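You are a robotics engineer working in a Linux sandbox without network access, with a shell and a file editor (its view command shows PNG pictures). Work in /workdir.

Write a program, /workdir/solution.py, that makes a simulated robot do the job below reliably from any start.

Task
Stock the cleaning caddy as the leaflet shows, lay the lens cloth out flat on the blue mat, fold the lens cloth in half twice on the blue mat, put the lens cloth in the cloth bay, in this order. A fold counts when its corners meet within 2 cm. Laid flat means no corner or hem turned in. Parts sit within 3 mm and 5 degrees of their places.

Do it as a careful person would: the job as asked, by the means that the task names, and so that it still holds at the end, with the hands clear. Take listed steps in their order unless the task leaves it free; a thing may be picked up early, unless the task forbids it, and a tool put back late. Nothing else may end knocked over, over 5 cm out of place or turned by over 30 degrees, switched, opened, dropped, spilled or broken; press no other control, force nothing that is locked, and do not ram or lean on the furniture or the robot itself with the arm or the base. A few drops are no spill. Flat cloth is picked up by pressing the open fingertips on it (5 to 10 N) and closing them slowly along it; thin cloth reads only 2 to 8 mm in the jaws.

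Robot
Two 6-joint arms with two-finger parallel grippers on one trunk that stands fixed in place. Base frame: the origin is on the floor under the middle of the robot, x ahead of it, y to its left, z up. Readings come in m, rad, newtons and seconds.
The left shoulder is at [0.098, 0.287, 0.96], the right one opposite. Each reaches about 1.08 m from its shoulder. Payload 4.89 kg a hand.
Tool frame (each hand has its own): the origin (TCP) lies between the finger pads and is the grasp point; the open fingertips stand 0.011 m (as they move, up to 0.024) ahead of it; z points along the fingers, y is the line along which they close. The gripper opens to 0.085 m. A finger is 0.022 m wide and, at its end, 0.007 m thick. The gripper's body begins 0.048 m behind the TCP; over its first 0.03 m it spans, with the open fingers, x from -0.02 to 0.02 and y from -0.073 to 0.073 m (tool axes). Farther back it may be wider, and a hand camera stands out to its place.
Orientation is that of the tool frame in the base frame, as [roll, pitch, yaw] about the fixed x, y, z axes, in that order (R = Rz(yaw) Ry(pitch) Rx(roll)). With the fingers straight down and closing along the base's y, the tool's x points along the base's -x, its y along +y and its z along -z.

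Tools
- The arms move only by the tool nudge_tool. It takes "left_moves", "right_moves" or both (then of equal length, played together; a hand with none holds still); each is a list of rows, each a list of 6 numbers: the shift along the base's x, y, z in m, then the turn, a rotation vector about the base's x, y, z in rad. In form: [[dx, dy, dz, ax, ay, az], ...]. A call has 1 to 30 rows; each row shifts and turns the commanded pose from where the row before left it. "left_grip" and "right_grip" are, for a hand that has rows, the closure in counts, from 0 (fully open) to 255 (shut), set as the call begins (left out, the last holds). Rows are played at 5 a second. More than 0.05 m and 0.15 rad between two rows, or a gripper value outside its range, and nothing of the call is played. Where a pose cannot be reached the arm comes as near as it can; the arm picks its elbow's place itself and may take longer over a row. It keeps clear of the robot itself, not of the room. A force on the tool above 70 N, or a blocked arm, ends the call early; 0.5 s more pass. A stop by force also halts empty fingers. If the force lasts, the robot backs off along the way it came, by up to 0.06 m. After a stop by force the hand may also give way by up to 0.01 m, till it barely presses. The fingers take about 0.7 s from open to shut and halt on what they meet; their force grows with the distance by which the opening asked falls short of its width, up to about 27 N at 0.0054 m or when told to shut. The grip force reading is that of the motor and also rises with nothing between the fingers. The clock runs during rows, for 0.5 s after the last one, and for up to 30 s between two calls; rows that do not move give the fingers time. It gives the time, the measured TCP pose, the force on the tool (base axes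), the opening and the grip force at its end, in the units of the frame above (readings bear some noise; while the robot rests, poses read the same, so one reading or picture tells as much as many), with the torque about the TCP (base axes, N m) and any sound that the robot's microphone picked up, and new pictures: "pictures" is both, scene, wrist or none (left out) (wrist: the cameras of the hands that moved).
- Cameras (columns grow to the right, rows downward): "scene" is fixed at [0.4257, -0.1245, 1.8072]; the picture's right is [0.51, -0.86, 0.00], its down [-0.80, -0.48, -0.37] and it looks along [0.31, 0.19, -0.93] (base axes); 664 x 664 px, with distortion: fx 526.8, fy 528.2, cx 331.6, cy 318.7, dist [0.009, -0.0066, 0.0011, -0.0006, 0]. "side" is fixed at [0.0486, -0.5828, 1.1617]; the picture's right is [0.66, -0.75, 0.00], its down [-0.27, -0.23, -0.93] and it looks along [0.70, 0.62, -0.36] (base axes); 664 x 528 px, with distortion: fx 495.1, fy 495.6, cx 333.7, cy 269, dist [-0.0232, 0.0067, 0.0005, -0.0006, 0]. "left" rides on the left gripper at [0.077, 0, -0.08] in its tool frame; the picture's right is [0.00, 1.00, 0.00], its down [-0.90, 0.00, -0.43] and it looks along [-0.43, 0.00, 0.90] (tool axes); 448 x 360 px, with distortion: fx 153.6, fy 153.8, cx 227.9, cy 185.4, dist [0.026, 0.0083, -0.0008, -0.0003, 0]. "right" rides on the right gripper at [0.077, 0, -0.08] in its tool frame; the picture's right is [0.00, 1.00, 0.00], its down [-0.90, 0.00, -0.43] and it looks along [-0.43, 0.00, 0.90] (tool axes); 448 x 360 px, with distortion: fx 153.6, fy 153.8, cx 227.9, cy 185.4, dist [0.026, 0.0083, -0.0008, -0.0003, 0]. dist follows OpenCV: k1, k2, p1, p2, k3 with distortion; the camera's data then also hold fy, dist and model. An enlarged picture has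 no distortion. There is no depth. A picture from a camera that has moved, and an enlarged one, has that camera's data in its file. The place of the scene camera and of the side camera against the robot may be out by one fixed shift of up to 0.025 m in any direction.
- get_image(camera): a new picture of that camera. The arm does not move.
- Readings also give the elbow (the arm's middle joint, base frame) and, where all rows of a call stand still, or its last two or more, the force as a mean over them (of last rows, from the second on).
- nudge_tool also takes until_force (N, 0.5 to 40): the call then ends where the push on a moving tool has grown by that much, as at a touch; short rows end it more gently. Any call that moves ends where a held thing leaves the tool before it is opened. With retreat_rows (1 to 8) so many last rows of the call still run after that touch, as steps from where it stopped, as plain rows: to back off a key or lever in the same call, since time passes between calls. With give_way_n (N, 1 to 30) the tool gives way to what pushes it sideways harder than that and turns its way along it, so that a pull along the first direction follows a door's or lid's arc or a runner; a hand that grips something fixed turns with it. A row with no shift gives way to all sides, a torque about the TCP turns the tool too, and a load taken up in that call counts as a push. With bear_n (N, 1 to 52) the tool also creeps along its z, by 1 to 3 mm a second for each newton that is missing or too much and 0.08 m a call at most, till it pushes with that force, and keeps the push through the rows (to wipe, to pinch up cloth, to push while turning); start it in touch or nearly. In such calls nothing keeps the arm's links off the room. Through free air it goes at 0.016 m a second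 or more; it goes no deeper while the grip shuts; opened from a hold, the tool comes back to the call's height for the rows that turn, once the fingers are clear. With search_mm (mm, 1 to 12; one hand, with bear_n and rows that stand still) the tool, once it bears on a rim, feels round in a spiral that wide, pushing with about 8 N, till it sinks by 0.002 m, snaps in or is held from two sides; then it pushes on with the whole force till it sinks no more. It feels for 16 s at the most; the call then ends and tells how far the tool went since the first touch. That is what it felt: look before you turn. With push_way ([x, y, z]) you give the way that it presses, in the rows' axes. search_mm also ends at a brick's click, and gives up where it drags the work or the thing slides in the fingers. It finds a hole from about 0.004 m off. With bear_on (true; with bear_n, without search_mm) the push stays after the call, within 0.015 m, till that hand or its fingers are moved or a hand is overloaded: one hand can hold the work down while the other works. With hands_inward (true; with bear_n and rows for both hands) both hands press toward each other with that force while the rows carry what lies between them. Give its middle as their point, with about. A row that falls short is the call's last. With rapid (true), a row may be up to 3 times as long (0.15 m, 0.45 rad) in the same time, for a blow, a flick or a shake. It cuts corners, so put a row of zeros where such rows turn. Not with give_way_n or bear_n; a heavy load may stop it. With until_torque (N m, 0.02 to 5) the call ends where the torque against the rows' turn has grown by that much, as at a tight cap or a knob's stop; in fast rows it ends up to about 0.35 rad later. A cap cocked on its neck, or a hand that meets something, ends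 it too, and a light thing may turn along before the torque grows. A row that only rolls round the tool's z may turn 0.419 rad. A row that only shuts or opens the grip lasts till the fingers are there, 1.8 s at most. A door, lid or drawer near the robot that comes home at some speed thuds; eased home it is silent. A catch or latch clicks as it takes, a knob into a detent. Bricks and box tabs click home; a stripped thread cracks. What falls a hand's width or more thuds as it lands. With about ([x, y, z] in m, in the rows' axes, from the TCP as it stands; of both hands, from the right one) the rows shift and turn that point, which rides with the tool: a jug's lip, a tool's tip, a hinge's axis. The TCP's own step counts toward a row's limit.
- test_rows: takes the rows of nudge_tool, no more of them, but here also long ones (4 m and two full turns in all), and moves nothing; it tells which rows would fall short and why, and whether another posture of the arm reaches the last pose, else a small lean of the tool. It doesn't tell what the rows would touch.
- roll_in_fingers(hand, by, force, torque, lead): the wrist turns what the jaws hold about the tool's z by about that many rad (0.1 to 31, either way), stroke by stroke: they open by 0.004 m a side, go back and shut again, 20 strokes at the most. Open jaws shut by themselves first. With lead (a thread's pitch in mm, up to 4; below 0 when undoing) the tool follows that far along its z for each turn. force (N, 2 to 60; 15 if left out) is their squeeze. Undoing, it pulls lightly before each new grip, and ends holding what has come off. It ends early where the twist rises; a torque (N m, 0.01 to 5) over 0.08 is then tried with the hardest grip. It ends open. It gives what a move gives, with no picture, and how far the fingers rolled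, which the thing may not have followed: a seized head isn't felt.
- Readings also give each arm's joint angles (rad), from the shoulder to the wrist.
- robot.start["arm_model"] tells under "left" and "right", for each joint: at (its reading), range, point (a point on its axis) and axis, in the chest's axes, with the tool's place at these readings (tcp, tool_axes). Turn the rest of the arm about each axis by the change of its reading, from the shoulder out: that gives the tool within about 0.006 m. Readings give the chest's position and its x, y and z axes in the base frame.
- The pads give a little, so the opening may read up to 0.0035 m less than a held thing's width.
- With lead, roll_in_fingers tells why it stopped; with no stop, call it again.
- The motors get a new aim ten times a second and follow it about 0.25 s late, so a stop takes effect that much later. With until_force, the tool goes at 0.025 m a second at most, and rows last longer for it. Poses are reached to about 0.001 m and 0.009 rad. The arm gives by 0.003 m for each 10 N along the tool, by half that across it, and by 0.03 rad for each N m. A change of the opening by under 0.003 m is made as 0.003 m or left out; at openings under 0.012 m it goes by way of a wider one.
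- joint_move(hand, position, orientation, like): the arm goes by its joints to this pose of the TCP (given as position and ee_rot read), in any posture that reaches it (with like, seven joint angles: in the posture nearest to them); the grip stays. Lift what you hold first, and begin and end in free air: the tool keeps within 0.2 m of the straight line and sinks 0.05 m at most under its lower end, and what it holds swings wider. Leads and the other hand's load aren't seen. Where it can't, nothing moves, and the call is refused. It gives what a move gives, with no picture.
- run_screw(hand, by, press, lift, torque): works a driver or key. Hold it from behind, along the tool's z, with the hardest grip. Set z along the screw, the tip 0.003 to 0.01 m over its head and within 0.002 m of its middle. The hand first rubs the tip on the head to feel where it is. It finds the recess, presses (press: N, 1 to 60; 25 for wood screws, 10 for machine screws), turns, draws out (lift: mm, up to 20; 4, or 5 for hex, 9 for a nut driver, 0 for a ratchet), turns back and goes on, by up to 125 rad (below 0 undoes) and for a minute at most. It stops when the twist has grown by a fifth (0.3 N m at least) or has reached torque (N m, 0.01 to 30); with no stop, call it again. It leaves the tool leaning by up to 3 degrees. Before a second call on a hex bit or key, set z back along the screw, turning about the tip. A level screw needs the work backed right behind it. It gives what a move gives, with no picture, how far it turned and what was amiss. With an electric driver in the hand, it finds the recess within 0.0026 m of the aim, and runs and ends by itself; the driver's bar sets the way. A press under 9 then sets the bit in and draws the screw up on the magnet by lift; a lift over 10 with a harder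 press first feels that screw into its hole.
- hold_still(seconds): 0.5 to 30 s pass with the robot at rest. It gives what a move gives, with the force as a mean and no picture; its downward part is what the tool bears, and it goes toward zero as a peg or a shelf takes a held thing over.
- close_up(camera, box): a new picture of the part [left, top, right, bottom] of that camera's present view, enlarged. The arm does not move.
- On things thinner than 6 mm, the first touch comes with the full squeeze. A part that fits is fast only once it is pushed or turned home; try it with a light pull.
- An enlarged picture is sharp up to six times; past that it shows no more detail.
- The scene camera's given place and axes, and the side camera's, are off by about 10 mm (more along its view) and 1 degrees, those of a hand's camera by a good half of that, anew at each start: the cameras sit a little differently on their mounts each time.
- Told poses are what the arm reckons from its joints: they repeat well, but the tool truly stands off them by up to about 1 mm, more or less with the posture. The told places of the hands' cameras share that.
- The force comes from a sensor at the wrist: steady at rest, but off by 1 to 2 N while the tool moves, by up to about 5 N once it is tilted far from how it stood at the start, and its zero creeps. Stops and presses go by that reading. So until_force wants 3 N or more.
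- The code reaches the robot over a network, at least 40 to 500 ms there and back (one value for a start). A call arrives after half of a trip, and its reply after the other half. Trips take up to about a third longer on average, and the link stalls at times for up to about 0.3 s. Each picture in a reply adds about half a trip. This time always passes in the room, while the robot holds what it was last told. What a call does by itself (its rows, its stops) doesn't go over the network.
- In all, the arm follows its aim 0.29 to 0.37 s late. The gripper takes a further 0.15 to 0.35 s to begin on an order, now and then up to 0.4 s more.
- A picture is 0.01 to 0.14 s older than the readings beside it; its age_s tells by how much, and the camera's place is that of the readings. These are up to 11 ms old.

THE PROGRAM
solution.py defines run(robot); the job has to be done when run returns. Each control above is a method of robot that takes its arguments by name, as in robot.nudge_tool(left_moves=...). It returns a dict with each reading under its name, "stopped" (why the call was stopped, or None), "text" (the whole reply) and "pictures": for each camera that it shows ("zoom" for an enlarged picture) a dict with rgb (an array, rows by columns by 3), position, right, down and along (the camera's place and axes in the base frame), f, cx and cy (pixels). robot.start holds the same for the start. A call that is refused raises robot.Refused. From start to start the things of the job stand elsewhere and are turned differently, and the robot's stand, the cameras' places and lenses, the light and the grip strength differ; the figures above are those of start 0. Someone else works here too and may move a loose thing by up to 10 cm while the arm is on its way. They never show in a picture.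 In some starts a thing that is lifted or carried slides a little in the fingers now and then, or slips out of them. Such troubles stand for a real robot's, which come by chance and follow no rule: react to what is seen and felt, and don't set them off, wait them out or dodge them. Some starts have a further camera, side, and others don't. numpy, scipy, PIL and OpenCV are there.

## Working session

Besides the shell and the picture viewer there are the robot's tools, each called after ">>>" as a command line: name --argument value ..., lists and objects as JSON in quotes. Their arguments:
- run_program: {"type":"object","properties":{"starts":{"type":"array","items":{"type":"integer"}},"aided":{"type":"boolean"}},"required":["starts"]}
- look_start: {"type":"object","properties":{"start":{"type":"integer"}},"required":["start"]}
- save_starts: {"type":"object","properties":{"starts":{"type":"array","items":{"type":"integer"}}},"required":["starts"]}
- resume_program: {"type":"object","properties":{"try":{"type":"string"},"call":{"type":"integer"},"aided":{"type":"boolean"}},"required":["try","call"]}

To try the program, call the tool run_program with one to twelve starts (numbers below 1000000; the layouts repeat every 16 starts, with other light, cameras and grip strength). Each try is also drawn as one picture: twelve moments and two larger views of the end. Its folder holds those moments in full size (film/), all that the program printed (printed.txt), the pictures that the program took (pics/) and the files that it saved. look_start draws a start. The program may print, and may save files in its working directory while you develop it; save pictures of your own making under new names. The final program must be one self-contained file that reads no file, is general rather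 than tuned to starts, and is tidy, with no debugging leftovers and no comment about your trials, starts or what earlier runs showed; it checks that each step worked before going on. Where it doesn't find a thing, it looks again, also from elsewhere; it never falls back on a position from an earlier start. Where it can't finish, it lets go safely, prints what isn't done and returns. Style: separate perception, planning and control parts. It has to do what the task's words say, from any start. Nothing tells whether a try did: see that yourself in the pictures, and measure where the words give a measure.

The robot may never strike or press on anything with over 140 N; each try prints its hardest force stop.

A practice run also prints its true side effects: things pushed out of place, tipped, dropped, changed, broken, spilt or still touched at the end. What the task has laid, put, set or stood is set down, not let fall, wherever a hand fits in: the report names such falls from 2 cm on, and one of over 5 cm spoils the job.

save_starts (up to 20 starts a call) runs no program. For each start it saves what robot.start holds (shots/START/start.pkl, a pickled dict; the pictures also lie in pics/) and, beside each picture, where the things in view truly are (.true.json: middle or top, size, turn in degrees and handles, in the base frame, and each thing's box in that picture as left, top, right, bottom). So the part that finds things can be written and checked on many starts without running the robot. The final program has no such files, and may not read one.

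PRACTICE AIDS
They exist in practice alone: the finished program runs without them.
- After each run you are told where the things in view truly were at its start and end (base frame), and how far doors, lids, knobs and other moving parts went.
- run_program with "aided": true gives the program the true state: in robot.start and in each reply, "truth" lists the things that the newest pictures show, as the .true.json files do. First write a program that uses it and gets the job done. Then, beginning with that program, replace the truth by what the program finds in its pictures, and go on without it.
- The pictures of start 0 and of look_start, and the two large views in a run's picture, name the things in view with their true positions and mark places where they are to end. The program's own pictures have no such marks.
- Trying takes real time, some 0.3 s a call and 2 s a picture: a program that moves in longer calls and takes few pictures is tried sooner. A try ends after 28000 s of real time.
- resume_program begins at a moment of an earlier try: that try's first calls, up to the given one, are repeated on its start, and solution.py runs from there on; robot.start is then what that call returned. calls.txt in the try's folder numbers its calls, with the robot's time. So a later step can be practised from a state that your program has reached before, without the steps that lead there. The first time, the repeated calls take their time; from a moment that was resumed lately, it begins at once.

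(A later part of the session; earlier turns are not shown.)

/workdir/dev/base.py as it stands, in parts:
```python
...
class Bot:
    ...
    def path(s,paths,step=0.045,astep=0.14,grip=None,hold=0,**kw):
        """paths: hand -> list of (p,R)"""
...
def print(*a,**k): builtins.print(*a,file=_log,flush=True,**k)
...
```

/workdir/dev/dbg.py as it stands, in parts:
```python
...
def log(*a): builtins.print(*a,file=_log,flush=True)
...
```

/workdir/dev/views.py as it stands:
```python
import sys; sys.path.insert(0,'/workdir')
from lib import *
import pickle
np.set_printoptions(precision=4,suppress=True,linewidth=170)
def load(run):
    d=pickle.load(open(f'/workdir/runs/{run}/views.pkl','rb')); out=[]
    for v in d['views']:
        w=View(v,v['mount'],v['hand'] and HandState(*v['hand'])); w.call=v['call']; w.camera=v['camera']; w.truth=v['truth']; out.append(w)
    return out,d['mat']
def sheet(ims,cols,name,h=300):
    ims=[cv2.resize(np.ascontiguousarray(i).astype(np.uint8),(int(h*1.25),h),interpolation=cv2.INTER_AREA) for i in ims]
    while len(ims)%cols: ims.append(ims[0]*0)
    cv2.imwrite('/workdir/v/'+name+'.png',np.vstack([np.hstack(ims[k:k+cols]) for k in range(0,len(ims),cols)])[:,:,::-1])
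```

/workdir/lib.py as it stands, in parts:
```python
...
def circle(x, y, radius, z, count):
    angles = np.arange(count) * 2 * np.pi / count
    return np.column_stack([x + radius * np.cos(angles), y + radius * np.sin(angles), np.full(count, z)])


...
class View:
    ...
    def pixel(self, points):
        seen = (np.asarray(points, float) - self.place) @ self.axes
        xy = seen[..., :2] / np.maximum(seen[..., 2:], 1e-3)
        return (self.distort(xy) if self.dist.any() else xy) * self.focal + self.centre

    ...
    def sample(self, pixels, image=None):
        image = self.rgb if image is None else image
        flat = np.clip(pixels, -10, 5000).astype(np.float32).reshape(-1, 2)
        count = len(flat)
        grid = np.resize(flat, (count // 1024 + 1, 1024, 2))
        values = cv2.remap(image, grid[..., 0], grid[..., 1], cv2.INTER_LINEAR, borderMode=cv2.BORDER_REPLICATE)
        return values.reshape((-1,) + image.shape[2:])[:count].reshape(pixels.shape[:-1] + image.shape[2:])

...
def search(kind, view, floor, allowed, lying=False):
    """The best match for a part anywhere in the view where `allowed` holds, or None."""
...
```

>>> run_program --starts '[14,30,46,62,78,94,2,18,34,1,17,33]' --aided true

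```text
start 14: the program ran to its end; ended at 185 s after 85 calls; force stops 0; side effects: none; picture: runs/024_start14/film.png
truly, at the start (base frame, m): cleaning caddy middle [0.79, -0.414, 0.755], turned 96.0 degrees; lens cleaner bottle middle [0.714, 0.153, 0.786], turned -45.0 degrees; rinse bottle middle [0.643, 0.147, 0.786], turned -80.0 degrees; air blower middle [0.799, 0.206, 0.801], turned -88.0 degrees; swab tube middle [0.646, 0.393, 0.782], turned -19.0 degrees; lens brush middle [0.775, 0.454, 0.787], turned 88.0 degrees; loupe middle [0.757, 0.372, 0.767], turned 134.0 degrees; lens tissue pack middle [0.684, 0.22, 0.776], turned -158.0 degrees; lens cloth middle [0.906, 0.259, 0.747], its own corners [[0.894, 0.351, 0.756], [0.889, 0.133, 0.741], [0.914, 0.297, 0.744], [0.916, 0.204, 0.757]], 35% lying open; blue mat top [0.818, -0.075, 0.742], turned -90.0 degrees; cloth bay top [0.855, -0.406, 0.744], turned 96.0 degrees
truly, at the end (base frame, m): cleaning caddy middle [0.79, -0.414, 0.755], turned 96.0 degrees; lens cleaner bottle middle [0.714, 0.153, 0.786], turned -45.0 degrees; rinse bottle middle [0.643, 0.147, 0.786], turned -80.0 degrees; air blower middle [0.799, 0.206, 0.801], turned -88.0 degrees; swab tube middle [0.646, 0.393, 0.782], turned -19.0 degrees; lens brush middle [0.775, 0.454, 0.787], turned 88.0 degrees; loupe middle [0.757, 0.372, 0.767], turned 134.0 degrees; lens tissue pack middle [0.684, 0.22, 0.776], turned -158.0 degrees; lens cloth middle [0.796, -0.068, 0.745], its own corners [[0.64, -0.224, 0.743], [0.936, -0.213, 0.743], [0.936, 0.084, 0.743], [0.707, 0.046, 0.748]], 91% lying open; blue mat top [0.818, -0.075, 0.742], turned -90.0 degrees; cloth bay top [0.855, -0.406, 0.744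], turned 96.0 degrees

start 30: the program ran to its end; ended at 175 s after 81 calls; force stops 0; side effects: none; picture: runs/024_start30/film.png
truly, at the start (base frame, m): cleaning caddy middle [0.79, -0.413, 0.755], turned 96.0 degrees; lens cleaner bottle middle [0.713, 0.153, 0.786], turned -45.0 degrees; rinse bottle middle [0.643, 0.147, 0.786], turned -80.0 degrees; air blower middle [0.799, 0.206, 0.801], turned -88.0 degrees; swab tube middle [0.646, 0.393, 0.782], turned -19.0 degrees; lens brush middle [0.775, 0.454, 0.787], turned 88.0 degrees; loupe middle [0.757, 0.372, 0.767], turned 134.0 degrees; lens tissue pack middle [0.684, 0.22, 0.776], turned -158.0 degrees; lens cloth middle [0.906, 0.26, 0.747], its own corners [[0.894, 0.352, 0.756], [0.889, 0.134, 0.741], [0.914, 0.298, 0.744], [0.916, 0.205, 0.757]], 35% lying open; blue mat top [0.818, -0.075, 0.742], turned -90.0 degrees; cloth bay top [0.855, -0.406, 0.744], turned 96.0 degrees
truly, at the end (base frame, m): cleaning caddy middle [0.79, -0.413, 0.755], turned 96.0 degrees; lens cleaner bottle middle [0.713, 0.153, 0.786], turned -45.0 degrees; rinse bottle middle [0.643, 0.147, 0.786], turned -80.0 degrees; air blower middle [0.799, 0.206, 0.801], turned -88.0 degrees; swab tube middle [0.646, 0.393, 0.782], turned -19.0 degrees; lens brush middle [0.775, 0.454, 0.787], turned 88.0 degrees; loupe middle [0.757, 0.372, 0.767], turned 134.0 degrees; lens tissue pack middle [0.684, 0.22, 0.776], turned -158.0 degrees; lens cloth middle [0.76, -0.086, 0.746], its own corners [[0.755, 0.134, 0.746], [0.938, -0.104, 0.743], [0.779, -0.162, 0.746], [0.799, -0.099, 0.743]], 66% lying open; blue mat top [0.818, -0.075, 0.742], turned -90.0 degrees; cloth bay top [0.855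, -0.406, 0.744], turned 96.0 degrees

start 46: the program ran to its end; ended at 213 s after 84 calls; force stops 0; side effects: none; picture: runs/024_start46/film.png
truly, at the start (base frame, m): cleaning caddy middle [0.79, -0.414, 0.755], turned 96.0 degrees; lens cleaner bottle middle [0.714, 0.153, 0.786], turned -45.0 degrees; rinse bottle middle [0.643, 0.147, 0.786], turned -80.0 degrees; air blower middle [0.799, 0.206, 0.801], turned -88.0 degrees; swab tube middle [0.646, 0.393, 0.782], turned -19.0 degrees; lens brush middle [0.775, 0.454, 0.787], turned 88.0 degrees; loupe middle [0.757, 0.372, 0.767], turned 134.0 degrees; lens tissue pack middle [0.684, 0.22, 0.776], turned -158.0 degrees; lens cloth middle [0.906, 0.259, 0.747], its own corners [[0.894, 0.351, 0.756], [0.889, 0.133, 0.741], [0.914, 0.297, 0.744], [0.916, 0.204, 0.757]], 35% lying open; blue mat top [0.818, -0.075, 0.742], turned -90.0 degrees; cloth bay top [0.855, -0.406, 0.744], turned 96.0 degrees
truly, at the end (base frame, m): cleaning caddy middle [0.79, -0.414, 0.755], turned 96.0 degrees; lens cleaner bottle middle [0.714, 0.153, 0.786], turned -45.0 degrees; rinse bottle middle [0.642, 0.147, 0.786], turned -80.0 degrees; air blower middle [0.799, 0.206, 0.801], turned -88.0 degrees; swab tube middle [0.646, 0.393, 0.782], turned -19.0 degrees; lens brush middle [0.775, 0.454, 0.787], turned 88.0 degrees; loupe middle [0.757, 0.372, 0.767], turned 134.0 degrees; lens tissue pack middle [0.684, 0.22, 0.776], turned -158.0 degrees; lens cloth middle [0.884, 0.05, 0.755], its own corners [[0.723, 0.109, 0.743], [0.975, 0.125, 0.741], [0.877, 0.01, 0.743], [0.903, 0.083, 0.756]], 34% lying open; blue mat top [0.818, -0.075, 0.742], turned -90.0 degrees; cloth bay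 top [0.855, -0.406, 0.744], turned 96.0 degrees

start 62: the program ran to its end; ended at 176 s after 81 calls; force stops 0; side effects: none; picture: runs/024_start62/film.png
truly, at the start (base frame, m): cleaning caddy middle [0.79, -0.413, 0.755], turned 96.0 degrees; lens cleaner bottle middle [0.713, 0.153, 0.786], turned -45.0 degrees; rinse bottle middle [0.643, 0.147, 0.786], turned -80.0 degrees; air blower middle [0.799, 0.206, 0.801], turned -88.0 degrees; swab tube middle [0.646, 0.393, 0.782], turned -19.0 degrees; lens brush middle [0.775, 0.454, 0.787], turned 88.0 degrees; loupe middle [0.757, 0.372, 0.767], turned 134.0 degrees; lens tissue pack middle [0.684, 0.22, 0.776], turned -158.0 degrees; lens cloth middle [0.906, 0.26, 0.747], its own corners [[0.894, 0.352, 0.756], [0.889, 0.134, 0.741], [0.914, 0.298, 0.744], [0.916, 0.205, 0.757]], 35% lying open; blue mat top [0.818, -0.075, 0.742], turned -90.0 degrees; cloth bay top [0.855, -0.406, 0.744], turned 96.0 degrees
truly, at the end (base frame, m): cleaning caddy middle [0.79, -0.413, 0.755], turned 96.0 degrees; lens cleaner bottle middle [0.713, 0.153, 0.786], turned -45.0 degrees; rinse bottle middle [0.643, 0.147, 0.786], turned -80.0 degrees; air blower middle [0.799, 0.206, 0.801], turned -88.0 degrees; swab tube middle [0.646, 0.393, 0.782], turned -19.0 degrees; lens brush middle [0.775, 0.454, 0.787], turned 88.0 degrees; loupe middle [0.757, 0.372, 0.767], turned 134.0 degrees; lens tissue pack middle [0.684, 0.22, 0.776], turned -158.0 degrees; lens cloth middle [0.799, -0.084, 0.743], its own corners [[0.677, 0.106, 0.743], [0.969, 0.033, 0.743], [0.911, -0.258, 0.743], [0.627, -0.187, 0.748]], 100% lying open; blue mat top [0.818, -0.075, 0.742], turned -90.0 degrees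; cloth bay top [0.855, -0.406, 0.744], turned 96.0 degrees

start 78: the program ran to its end; ended at 178 s after 83 calls; force stops 2, the hardest at 70 N; side effects: none; picture: runs/024_start78/film.png
truly, at the start (base frame, m): cleaning caddy middle [0.79, -0.414, 0.755], turned 96.0 degrees; lens cleaner bottle middle [0.714, 0.153, 0.786], turned -45.0 degrees; rinse bottle middle [0.643, 0.147, 0.786], turned -80.0 degrees; air blower middle [0.799, 0.206, 0.801], turned -88.0 degrees; swab tube middle [0.646, 0.393, 0.782], turned -19.0 degrees; lens brush middle [0.775, 0.454, 0.787], turned 88.0 degrees; loupe middle [0.757, 0.372, 0.767], turned 134.0 degrees; lens tissue pack middle [0.684, 0.22, 0.776], turned -158.0 degrees; lens cloth middle [0.906, 0.259, 0.747], its own corners [[0.894, 0.351, 0.756], [0.889, 0.133, 0.741], [0.914, 0.297, 0.744], [0.916, 0.204, 0.757]], 35% lying open; blue mat top [0.818, -0.075, 0.742], turned -90.0 degrees; cloth bay top [0.855, -0.406, 0.744], turned 96.0 degrees
truly, at the end (base frame, m): cleaning caddy middle [0.79, -0.414, 0.755], turned 96.0 degrees; lens cleaner bottle middle [0.714, 0.153, 0.786], turned -45.0 degrees; rinse bottle middle [0.643, 0.147, 0.786], turned -80.0 degrees; air blower middle [0.799, 0.206, 0.801], turned -88.0 degrees; swab tube middle [0.646, 0.393, 0.782], turned -19.0 degrees; lens brush middle [0.775, 0.454, 0.787], turned 88.0 degrees; loupe middle [0.757, 0.372, 0.767], turned 134.0 degrees; lens tissue pack middle [0.684, 0.22, 0.776], turned -158.0 degrees; lens cloth middle [0.822, -0.064, 0.748], its own corners [[0.7, -0.014, 0.743], [0.923, -0.076, 0.756], [1.005, 0.005, 0.743], [0.836, -0.049, 0.744]], 49% lying open; blue mat top [0.818,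 -0.075, 0.742], turned -90.0 degrees; cloth bay top [0.855, -0.406, 0.744], turned 96.0 degrees

start 94: the program ran to its end; ended at 172 s after 81 calls; force stops 0; side effects: none; picture: runs/024_start94/film.png
truly, at the start (base frame, m): cleaning caddy middle [0.79, -0.414, 0.755], turned 96.0 degrees; lens cleaner bottle middle [0.714, 0.153, 0.786], turned -45.0 degrees; rinse bottle middle [0.643, 0.147, 0.786], turned -80.0 degrees; air blower middle [0.799, 0.206, 0.801], turned -88.0 degrees; swab tube middle [0.646, 0.393, 0.782], turned -19.0 degrees; lens brush middle [0.775, 0.454, 0.787], turned 88.0 degrees; loupe middle [0.757, 0.372, 0.767], turned 134.0 degrees; lens tissue pack middle [0.684, 0.22, 0.776], turned -158.0 degrees; lens cloth middle [0.906, 0.259, 0.747], its own corners [[0.894, 0.351, 0.756], [0.889, 0.133, 0.741], [0.914, 0.297, 0.744], [0.916, 0.204, 0.757]], 35% lying open; blue mat top [0.818, -0.075, 0.742], turned -90.0 degrees; cloth bay top [0.855, -0.406, 0.744], turned 96.0 degrees
truly, at the end (base frame, m): cleaning caddy middle [0.79, -0.414, 0.755], turned 96.0 degrees; lens cleaner bottle middle [0.714, 0.153, 0.786], turned -45.0 degrees; rinse bottle middle [0.643, 0.147, 0.786], turned -80.0 degrees; air blower middle [0.799, 0.206, 0.801], turned -88.0 degrees; swab tube middle [0.646, 0.393, 0.782], turned -19.0 degrees; lens brush middle [0.775, 0.454, 0.787], turned 88.0 degrees; loupe middle [0.757, 0.372, 0.767], turned 134.0 degrees; lens tissue pack middle [0.684, 0.22, 0.776], turned -158.0 degrees; lens cloth middle [0.755, -0.049, 0.746], its own corners [[0.661, -0.255, 0.745], [0.927, -0.124, 0.757], [0.804, 0.146, 0.741], [0.757, 0.014, 0.744]], 77% lying open; blue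 mat top [0.818, -0.075, 0.742], turned -90.0 degrees; cloth bay top [0.855, -0.406, 0.744], turned 96.0 degrees

start 2: the program ran to its end; ended at 176 s after 83 calls; force stops 0; side effects: none; picture: runs/024_start2/film.png
truly, at the start (base frame, m): cleaning caddy middle [0.825, -0.462, 0.755], turned 7.0 degrees; lens cleaner bottle middle [0.737, 0.232, 0.786], turned -125.0 degrees; rinse bottle middle [0.705, 0.131, 0.787], turned -165.0 degrees; air blower middle [0.877, 0.423, 0.801], turned 94.0 degrees; swab tube middle [0.677, 0.19, 0.782], turned 110.0 degrees; lens brush middle [0.914, 0.489, 0.787], turned 180.0 degrees; loupe middle [0.718, 0.394, 0.767], turned -62.0 degrees; lens tissue pack middle [0.818, 0.272, 0.776], turned 48.0 degrees; lens cloth middle [0.956, 0.259, 0.747], its own corners [[0.944, 0.351, 0.756], [0.939, 0.133, 0.741], [0.964, 0.297, 0.744], [0.966, 0.204, 0.757]], 35% lying open; blue mat top [0.868, -0.075, 0.742], turned -90.0 degrees; cloth bay top [0.834, -0.528, 0.744], turned 7.0 degrees
truly, at the end (base frame, m): cleaning caddy middle [0.825, -0.462, 0.755], turned 7.0 degrees; lens cleaner bottle middle [0.737, 0.232, 0.786], turned -125.0 degrees; rinse bottle middle [0.705, 0.131, 0.787], turned -165.0 degrees; air blower middle [0.877, 0.423, 0.801], turned 94.0 degrees; swab tube middle [0.677, 0.19, 0.782], turned 110.0 degrees; lens brush middle [0.914, 0.489, 0.787], turned 180.0 degrees; loupe middle [0.718, 0.394, 0.767], turned -62.0 degrees; lens tissue pack middle [0.818, 0.272, 0.776], turned 48.0 degrees; lens cloth middle [0.885, -0.097, 0.746], its own corners [[0.755, -0.193, 0.754], [0.946, -0.179, 0.754], [0.947, 0.058, 0.746], [0.736, 0.027, 0.743]], 73% lying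 open; blue mat top [0.868, -0.075, 0.742], turned -90.0 degrees; cloth bay top [0.834, -0.528, 0.744], turned 7.0 degrees

start 18: the program ran to its end; ended at 186 s after 83 calls; force stops 0; side effects: none; picture: runs/024_start18/film.png
truly, at the start (base frame, m): cleaning caddy middle [0.825, -0.462, 0.755], turned 7.0 degrees; lens cleaner bottle middle [0.737, 0.232, 0.786], turned -125.0 degrees; rinse bottle middle [0.705, 0.131, 0.787], turned -165.0 degrees; air blower middle [0.877, 0.423, 0.801], turned 94.0 degrees; swab tube middle [0.677, 0.19, 0.782], turned 110.0 degrees; lens brush middle [0.914, 0.489, 0.787], turned 180.0 degrees; loupe middle [0.718, 0.394, 0.767], turned -62.0 degrees; lens tissue pack middle [0.818, 0.272, 0.776], turned 48.0 degrees; lens cloth middle [0.956, 0.259, 0.747], its own corners [[0.944, 0.351, 0.756], [0.939, 0.133, 0.741], [0.964, 0.297, 0.744], [0.966, 0.204, 0.757]], 35% lying open; blue mat top [0.868, -0.075, 0.742], turned -90.0 degrees; cloth bay top [0.834, -0.528, 0.744], turned 7.0 degrees
truly, at the end (base frame, m): cleaning caddy middle [0.825, -0.462, 0.755], turned 7.0 degrees; lens cleaner bottle middle [0.737, 0.232, 0.786], turned -125.0 degrees; rinse bottle middle [0.705, 0.131, 0.787], turned -165.0 degrees; air blower middle [0.877, 0.423, 0.801], turned 94.0 degrees; swab tube middle [0.677, 0.19, 0.782], turned 110.0 degrees; lens brush middle [0.914, 0.489, 0.787], turned 180.0 degrees; loupe middle [0.718, 0.394, 0.767], turned -62.0 degrees; lens tissue pack middle [0.818, 0.272, 0.776], turned 48.0 degrees; lens cloth middle [0.882, -0.074, 0.744], its own corners [[0.738, 0.093, 0.743], [0.974, 0.071, 0.756], [0.98, -0.224, 0.744], [0.736, -0.211, 0.747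]], 90% lying open; blue mat top [0.868, -0.075, 0.742], turned -90.0 degrees; cloth bay top [0.834, -0.528, 0.744], turned 7.0 degrees

start 34: the program ran to its end; ended at 188 s after 82 calls; force stops 0; side effects: none; picture: runs/024_start34/film.png
truly, at the start (base frame, m): cleaning caddy middle [0.825, -0.462, 0.755], turned 7.0 degrees; lens cleaner bottle middle [0.737, 0.232, 0.786], turned -125.0 degrees; rinse bottle middle [0.705, 0.131, 0.787], turned -165.0 degrees; air blower middle [0.877, 0.423, 0.801], turned 94.0 degrees; swab tube middle [0.677, 0.19, 0.782], turned 110.0 degrees; lens brush middle [0.914, 0.489, 0.787], turned 180.0 degrees; loupe middle [0.718, 0.394, 0.767], turned -62.0 degrees; lens tissue pack middle [0.818, 0.272, 0.776], turned 48.0 degrees; lens cloth middle [0.956, 0.259, 0.747], its own corners [[0.944, 0.351, 0.756], [0.939, 0.133, 0.741], [0.964, 0.297, 0.744], [0.966, 0.204, 0.757]], 35% lying open; blue mat top [0.868, -0.075, 0.742], turned -90.0 degrees; cloth bay top [0.834, -0.528, 0.744], turned 7.0 degrees
truly, at the end (base frame, m): cleaning caddy middle [0.825, -0.462, 0.755], turned 7.0 degrees; lens cleaner bottle middle [0.736, 0.232, 0.786], turned -127.0 degrees; rinse bottle middle [0.705, 0.131, 0.787], turned -165.0 degrees; air blower middle [0.877, 0.423, 0.801], turned 94.0 degrees; swab tube middle [0.676, 0.191, 0.782], turned 110.0 degrees; lens brush middle [0.914, 0.489, 0.787], turned 180.0 degrees; loupe middle [0.718, 0.394, 0.767], turned -62.0 degrees; lens tissue pack middle [0.818, 0.272, 0.776], turned 48.0 degrees; lens cloth middle [0.871, -0.075, 0.746], its own corners [[0.734, -0.219, 0.772], [0.953, -0.233, 0.748], [0.952, 0.058, 0.746], [0.745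, 0.072, 0.751]], 79% lying open; blue mat top [0.868, -0.075, 0.742], turned -90.0 degrees; cloth bay top [0.834, -0.528, 0.744], turned 7.0 degrees

start 1: the program ran to its end; ended at 188 s after 81 calls; force stops 0; side effects: none; picture: runs/024_start1/film.png
truly, at the start (base frame, m): cleaning caddy middle [0.748, -0.5, 0.755], turned 2.0 degrees; lens cleaner bottle middle [0.803, 0.126, 0.786], turned 124.0 degrees; rinse bottle middle [0.762, 0.287, 0.786], turned 41.0 degrees; air blower middle [0.738, 0.406, 0.801], turned -100.0 degrees; swab tube middle [0.842, 0.359, 0.782], turned -139.0 degrees; lens brush middle [0.694, 0.305, 0.787], turned 165.0 degrees; loupe middle [0.661, 0.241, 0.767], turned -180.0 degrees; lens tissue pack middle [0.66, 0.157, 0.776], turned -102.0 degrees; lens cloth middle [0.906, 0.209, 0.747], its own corners [[0.894, 0.301, 0.756], [0.889, 0.083, 0.741], [0.914, 0.247, 0.744], [0.916, 0.154, 0.757]], 35% lying open; blue mat top [0.818, -0.125, 0.742], turned -90.0 degrees; cloth bay top [0.75, -0.566, 0.744], turned 2.0 degrees
truly, at the end (base frame, m): cleaning caddy middle [0.748, -0.5, 0.755], turned 2.0 degrees; lens cleaner bottle middle [0.803, 0.126, 0.786], turned 123.0 degrees; rinse bottle middle [0.762, 0.287, 0.786], turned 41.0 degrees; air blower middle [0.738, 0.406, 0.801], turned -100.0 degrees; swab tube middle [0.842, 0.359, 0.782], turned -139.0 degrees; lens brush middle [0.694, 0.305, 0.787], turned 165.0 degrees; loupe middle [0.661, 0.241, 0.767], turned -180.0 degrees; lens tissue pack middle [0.66, 0.157, 0.776], turned -102.0 degrees; lens cloth middle [0.834, -0.117, 0.746], its own corners [[0.73, -0.034, 0.743], [0.969, -0.004, 0.743], [0.98, -0.259, 0.753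], [0.683, -0.251, 0.751]], 85% lying open; blue mat top [0.818, -0.125, 0.742], turned -90.0 degrees; cloth bay top [0.75, -0.566, 0.744], turned 2.0 degrees

start 17: the program ran to its end; ended at 180 s after 81 calls; force stops 0; side effects: none; picture: runs/024_start17/film.png
truly, at the start (base frame, m): cleaning caddy middle [0.748, -0.5, 0.755], turned 2.0 degrees; lens cleaner bottle middle [0.803, 0.126, 0.786], turned 124.0 degrees; rinse bottle middle [0.762, 0.287, 0.786], turned 41.0 degrees; air blower middle [0.738, 0.406, 0.801], turned -100.0 degrees; swab tube middle [0.842, 0.359, 0.782], turned -139.0 degrees; lens brush middle [0.694, 0.305, 0.787], turned 165.0 degrees; loupe middle [0.661, 0.241, 0.767], turned -180.0 degrees; lens tissue pack middle [0.66, 0.157, 0.776], turned -102.0 degrees; lens cloth middle [0.906, 0.209, 0.747], its own corners [[0.894, 0.301, 0.756], [0.889, 0.083, 0.741], [0.914, 0.247, 0.744], [0.916, 0.154, 0.757]], 35% lying open; blue mat top [0.818, -0.125, 0.742], turned -90.0 degrees; cloth bay top [0.75, -0.566, 0.744], turned 2.0 degrees
truly, at the end (base frame, m): cleaning caddy middle [0.748, -0.5, 0.755], turned 2.0 degrees; lens cleaner bottle middle [0.803, 0.126, 0.786], turned 124.0 degrees; rinse bottle middle [0.762, 0.287, 0.786], turned 41.0 degrees; air blower middle [0.738, 0.406, 0.801], turned -100.0 degrees; swab tube middle [0.842, 0.359, 0.782], turned -139.0 degrees; lens brush middle [0.694, 0.305, 0.787], turned 165.0 degrees; loupe middle [0.661, 0.241, 0.767], turned -180.0 degrees; lens tissue pack middle [0.66, 0.157, 0.776], turned -102.0 degrees; lens cloth middle [0.804, -0.145, 0.745], its own corners [[0.761, 0.02, 0.747], [0.968, -0.017, 0.743], [0.915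, -0.301, 0.743], [0.696, -0.225, 0.757]], 89% lying open; blue mat top [0.818, -0.125, 0.742], turned -90.0 degrees; cloth bay top [0.75, -0.566, 0.744], turned 2.0 degrees

start 33: the program ran to its end; ended at 206 s after 85 calls; force stops 0; side effects: none; picture: runs/024_start33/film.png
truly, at the start (base frame, m): cleaning caddy middle [0.748, -0.5, 0.755], turned 2.0 degrees; lens cleaner bottle middle [0.803, 0.126, 0.786], turned 124.0 degrees; rinse bottle middle [0.762, 0.287, 0.786], turned 41.0 degrees; air blower middle [0.738, 0.406, 0.801], turned -100.0 degrees; swab tube middle [0.842, 0.359, 0.782], turned -139.0 degrees; lens brush middle [0.694, 0.305, 0.787], turned 165.0 degrees; loupe middle [0.661, 0.241, 0.767], turned -180.0 degrees; lens tissue pack middle [0.66, 0.157, 0.776], turned -102.0 degrees; lens cloth middle [0.906, 0.209, 0.747], its own corners [[0.894, 0.301, 0.756], [0.889, 0.083, 0.741], [0.914, 0.247, 0.744], [0.916, 0.154, 0.757]], 35% lying open; blue mat top [0.818, -0.125, 0.742], turned -90.0 degrees; cloth bay top [0.75, -0.566, 0.744], turned 2.0 degrees
truly, at the end (base frame, m): cleaning caddy middle [0.748, -0.5, 0.755], turned 2.0 degrees; lens cleaner bottle middle [0.803, 0.126, 0.786], turned 124.0 degrees; rinse bottle middle [0.762, 0.287, 0.786], turned 41.0 degrees; air blower middle [0.738, 0.406, 0.801], turned -100.0 degrees; swab tube middle [0.842, 0.359, 0.782], turned -139.0 degrees; lens brush middle [0.694, 0.305, 0.787], turned 165.0 degrees; loupe middle [0.661, 0.241, 0.767], turned -180.0 degrees; lens tissue pack middle [0.66, 0.157, 0.776], turned -102.0 degrees; lens cloth middle [0.827, -0.126, 0.751], its own corners [[0.791, -0.04, 0.749], [0.907, -0.195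, 0.75], [0.761, -0.193, 0.743], [0.656, -0.102, 0.743]], 60% lying open; blue mat top [0.818, -0.125, 0.742], turned -90.0 degrees; cloth bay top [0.75, -0.566, 0.744], turned 2.0 degrees
```

```bash
cd /workdir && cat > mt.py <<'EOF'
#!/usr/bin/env python3
"""mt.py out height batch starts... : one row per start of its t*.png"""
import sys,cv2,numpy as np,glob,re,os
out,H,batch=sys.argv[1],int(sys.argv[2]),sys.argv[3]; rows=[]; skip=int(os.environ.get('SKIP',1)); most=int(os.environ.get('MOST',7))
for s in sys.argv[4:]:
    fs=sorted(glob.glob(f'runs/{batch}_start{s}/t[0-9]*.png'),key=lambda f:int(re.search(r'/t(\d+)',f)[1]))[skip:]; ims=[]
    for f in fs:
        i=cv2.resize(cv2.imread(f),(H,H),interpolation=cv2.INTER_AREA); cv2.putText(i,s+' '+os.path.basename(f)[1:-4],(3,14),0,0.45,(255,0,255),1); ims.append(i)
    rows+=[np.hstack(ims[k:k+most]) for k in range(0,len(ims),most)]
W=max(r.shape[1] for r in rows)
cv2.imwrite(out,np.vstack([np.pad(r,((0,0),(0,W-r.shape[1]),(0,0))) for r in rows]))
EOF
python3 mt.py v/a.png 270 024 14 30 46 62 78 94; python3 mt.py v/b.png 270 024 2 18 34 1 17 33; cut -c1-220 runs/024_start62/log.txt; for s in 14 30 46 78 94 2 18 34 1 17 33; do echo $s $(head -1 runs/024_start$s/log.txt) $(grep ' cloth ' runs/024_start$s/log.txt | awk '{print $(NF-1)}') '|' $(grep taut runs/024_start$s/log.txt| cut -c6-); done
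```

```text
(-1, 'd', 0.006, 0.3)
[18 17] heap cloth [[0.894, 0.352, 0.756], [0.889, 0.134, 0.741], [0.914, 0.298, 0.744], [0.916, 0.205, 0.757]] 0.35 0.766
   spread 0.311 chords [0.0376 0.2288 0.2472 0.2294] arcs [0.046 0.258 0.266 0.236] folds 1681 err [ 41.4293  20.0501 140.9796  70.0918]
scene [(array([0.8537, 0.1219]), np.float64(0.06), 47), (array([0.8785, 0.1169]), np.float64(0.68), 116), (array([0.8881, 0.1316]), np.float64(1.2), 178), (array([1.0511, 0.2647]), np.float64(0.51), 161), (array([0.8968,
[(array([0.873 , 0.1136]), np.float64(-0.05), 108), (array([0.8889, 0.1378]), np.float64(1.38), -178), (array([1.0348, 0.2588]), np.float64(0.06), 155), (array([0.8947, 0.3532]), np.float64(1.18), -124), (array([0.8219, 
A [-0.006  -0.0087 -0.007 ] 0.9748243941204872 B [-0.0181  0.0033  0.0069] 0.7154535101358948 [ 0.2099 -0.2415  0.    ]
A 0.0024
pinched [('right', 0.0029, np.float64(0.32))]
   [32 64] stopped: stopped in row 5 (right hand): the force on the tool changed by as much as was asked; the commanded pose now lies on the row's line, as far along as t
taut 0.209 [0.0024, 0.0024]
[39 80] r1 cloth [[0.641, 0.014, 0.749], [0.646, -0.143, 0.744], [0.924, -0.162, 0.745], [0.936, 0.021, 0.743]] 0.75 0.764
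   spread 0.698 chords [0.2843 0.2351 0.2903 0.2047] arcs [0.29  0.242 0.298 0.234] folds 1963 err [43.32   54.9471  3.3388  7.4433]
span Span(middle=array([ 0.804 , -0.0118,  0.7445]), angle=np.float64(3.155879717162101), width=np.float64(0.24203324870807086), tilt=0.0)
pinched [('left', 0.0077, np.float64(0.16)), ('right', 0.0029, np.float64(0.24))]
   [45 101] stopped: stopped in row 8 (right hand): the force on the tool changed by as much as was asked; the commanded pose now lies on the row's line, as far along as t
taut 0.254 [0.0029, 0.0024]
[52 115] r2d cloth [[0.739, 0.089, 0.745], [0.932, 0.09, 0.743], [0.953, -0.21, 0.743], [0.736, -0.208, 0.745]] 0.84 0.775
   spread 0.775 chords [0.2431 0.2969 0.2176 0.2704] arcs [0.25  0.304 0.258 0.278] folds 1171 err [26.2045  0.2579  3.9793 33.3898]
smoothed [(array([2.8, 0.5, 2.9]), np.float64(0.2)), (array([2.1, 0.4, 1.3]), np.float64(0.2))]
[60 129] s cloth [[0.702, 0.094, 0.743], [0.931, 0.09, 0.743], [0.951, -0.211, 0.743], [0.741, -0.205, 0.745]] 0.86 0.758
   spread 0.804 chords [0.2476 0.2968 0.243  0.2908] arcs [0.254 0.304 0.274 0.304] folds 409 err [36.9671  2.0631  3.3879 16.6958]
span Span(middle=array([ 0.7215, -0.076 ,  0.7445]), angle=np.float64(1.6436330595258992), width=np.float64(0.24542734310861042), tilt=0.0)
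pinched [('left', 0.0029, np.float64(0.0)), ('right', 0.0033, np.float64(0.0))]
   [66 148] stopped: stopped in row 10 (left hand): the force on the tool changed by as much as was asked; the commanded pose now lies on the row's line, as far along as t
taut 0.264 [0.0015, 0.0029]
[73 162] r3 cloth [[0.708, 0.099, 0.747], [0.994, 0.008, 0.743], [0.912, -0.261, 0.743], [0.656, -0.186, 0.754]] 0.96 0.764
   spread 0.904 chords [0.2606 0.2778 0.2962 0.2983] arcs [0.272 0.288 0.304 0.308] folds 864 err [9.5619 2.1733 1.5399 5.0724]
smoothed [(array([2.2, 0.2, 2.6]), np.float64(0.2)), (array([ 0.4, -0.1, -0.4]), np.float64(0.2))]
[81 176] s cloth [[0.677, 0.106, 0.743], [0.969, 0.033, 0.743], [0.911, -0.258, 0.743], [0.627, -0.187, 0.748]] 1.0 0.753
   spread 0.950 chords [0.2906 0.2934 0.2963 0.295 ] arcs [0.298 0.3   0.304 0.304] folds 0 err [2.5417 1.5    1.8146 4.6766]
14 (-1, 'a', 0.002, 0.6) 0.35 0.73 0.94 0.95 0.92 0.91 | 0.216 [0.0035, 0.0029] 0.259 [0.0019, 0.009] 0.282 [0.0019, 0.0029]
30 (-1, 'b', 0.006, 0.6) 0.35 0.38 0.51 0.55 0.65 0.66 | 0.209 [0.0027, 0.0032] 0.229 [0.0047, 0.0032] 0.269 [0.0027, 0.0045]
46 (-1, 'c', 0.006, 0.6) 0.35 0.71 0.89 0.89 0.33 0.34 | 0.215 [0.0014, 0.0032] 0.267 [0.0029, 0.0025] 0.300 [0.0014, 0.0]
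78 (-1, 'e', 0.006, 0.3) 0.35 0.64 0.47 0.49 0.47 0.49 | 0.208 [0.0032, 0.0025] 0.219 [0.0, 0.0043] 0.047 [0.0032, 0.0043]
94 (-1, 'f', -0.008, 0.9) 0.35 0.55 0.71 0.7 0.78 0.77 | 0.211 [0.0027, 0.0027] 0.275 [0.0016, 0.002] 0.298 [0.0023, 0.0016]
2 (1, 'b', 0.006, 0.6) 0.35 0.68 0.74 0.74 0.73 0.73 | 0.210 [0.0023, 0.0028] 0.220 [0.0028, 0.0028] 0.241 [0.0023, 0.0032]
18 (1, 'd', 0.002, 0.6) 0.35 0.64 0.95 0.95 0.9 0.9 | 0.212 [0.0023, 0.0032] 0.264 [0.0029, 0.0029] 0.274 [0.0023, 0.0029]
34 (1, 'e', 0.002, 0.9) 0.35 0.59 0.59 0.59 0.78 0.79 | 0.216 [0.0028, 0.0103] 0.266 [0.0023, 0.0039] 0.267 [0.0028, 0.0103]
1 (1, 'b', -0.008, 0.3) 0.35 0.6 0.9 0.91 0.84 0.85 | 0.210 [0.0023, 0.0034] 0.224 [0.0019, 0.0023] 0.244 [0.0027, 0.0023]
17 (-1, 'b', 0.002, 0.9) 0.35 0.67 0.85 0.86 0.84 0.89 | 0.208 [0.0024, 0.0027] 0.263 [0.0032, 0.0024] 0.277 [0.0032, 0.0036]
33 (1, 'c', 0.002, 0.6) 0.35 0.67 0.4 0.4 0.57 0.6 | 0.206 [0.0024, 0.0032] 0.260 [0.0, 0.0027] 0.139 [0.0032, 0.0027]
```

View /workdir/v/a.png

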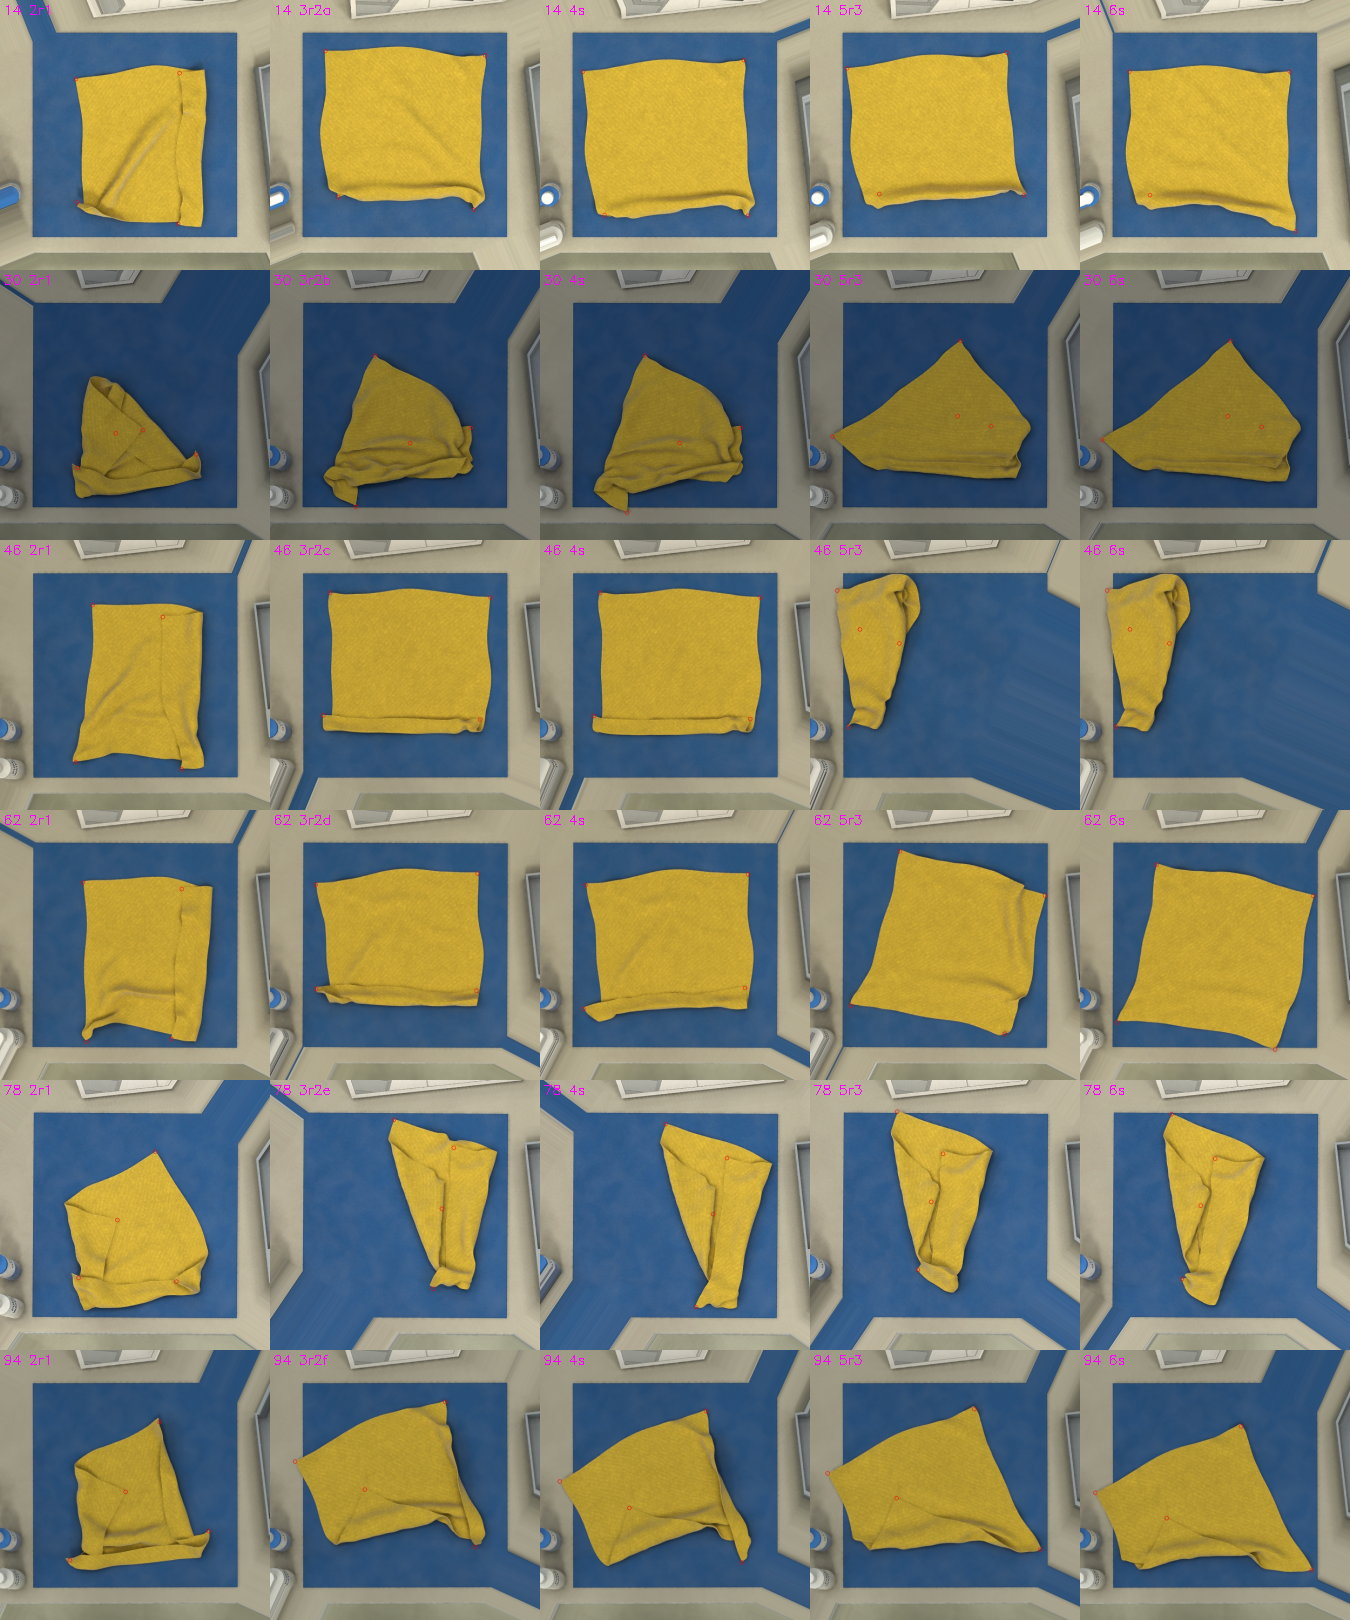

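View /workdir/v/b.png

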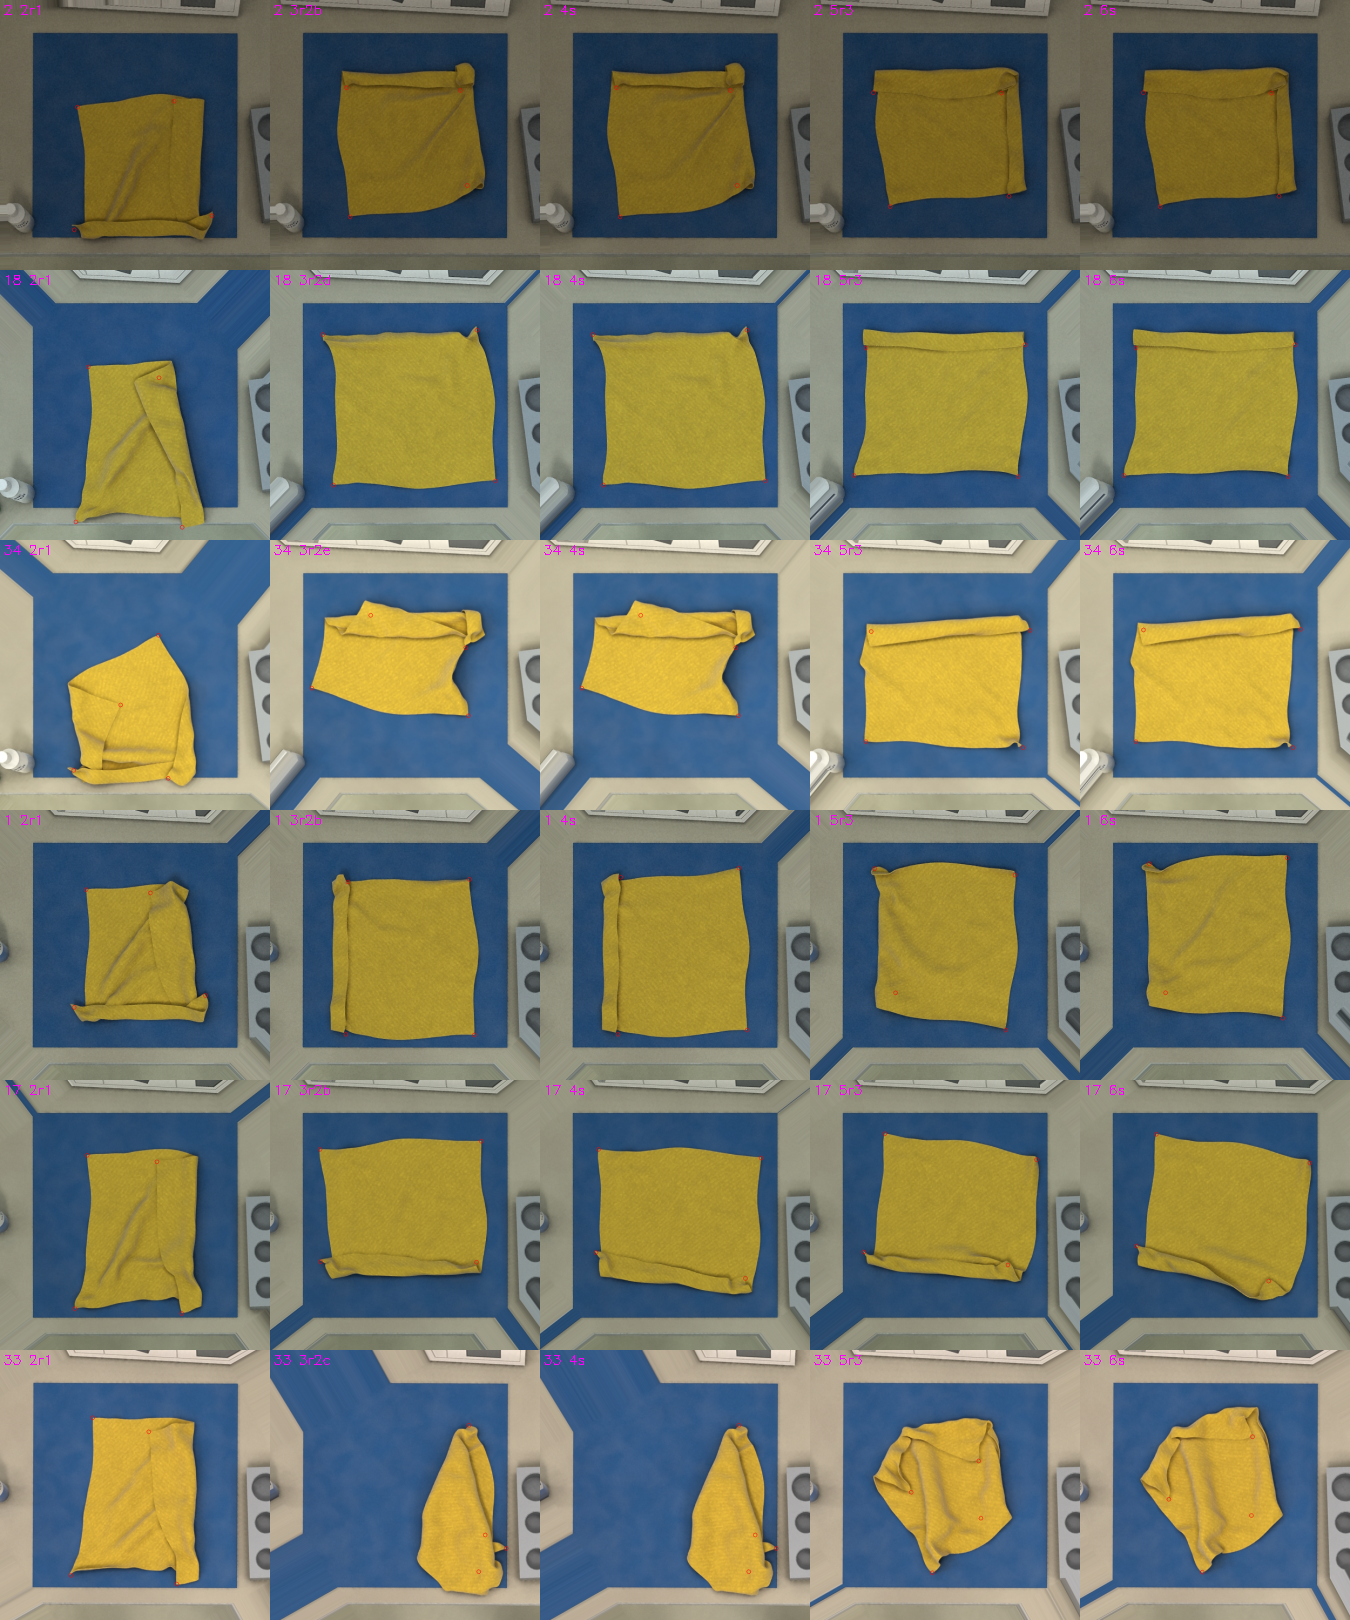

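```bash
cd /workdir && cat > dev/t16.py <<'EOF'
from views import *
V,mat=load('024_start14')
ims=[]
for v in V:
    if v.call in (18,21,22) or (v.camera=='left' and 18<v.call<24):
        C=np.array(v.truth['lens cloth']['own_corners']); P=C[:2].mean(0)+[0.04,0,0]; rad=0.14; n=800; print(v.call,v.camera,v.rgb.shape,v.place)
        a=np.linspace(rad,-rad,n); X,Y=np.meshgrid(P[0]+a,P[1]+a,indexing='ij'); im=v.sample(v.pixel(np.stack([X,Y,X*0+0.755],-1)))
        g=np.log(im.mean(-1)+10); g=cv2.GaussianBlur(g,(0,0),2.0); g=np.clip((g-np.median(g[400:500,300:500]))*420+160,0,255); im=np.dstack([g]*3).astype(np.uint8).copy()
        for c,l in zip(C,'ABCD'): cv2.circle(im,(int((P[1]+rad-c[1])*n/2/rad),int((P[0]+rad-c[0])*n/2/rad)),5,(255,0,0))
        ims.append(im)
cv2.imwrite('/workdir/v/a.png',np.hstack([ims[0],ims[-1]])[:,:,::-1])
EOF
cd dev && python3 t16.py
```

```text
18 scene (664, 664, 3) [0.8743 0.051  1.8543]
20 left (360, 448, 3) [0.8779 0.2405 1.0803]
21 left (358, 448, 3) [0.8778 0.2405 1.0803]
```

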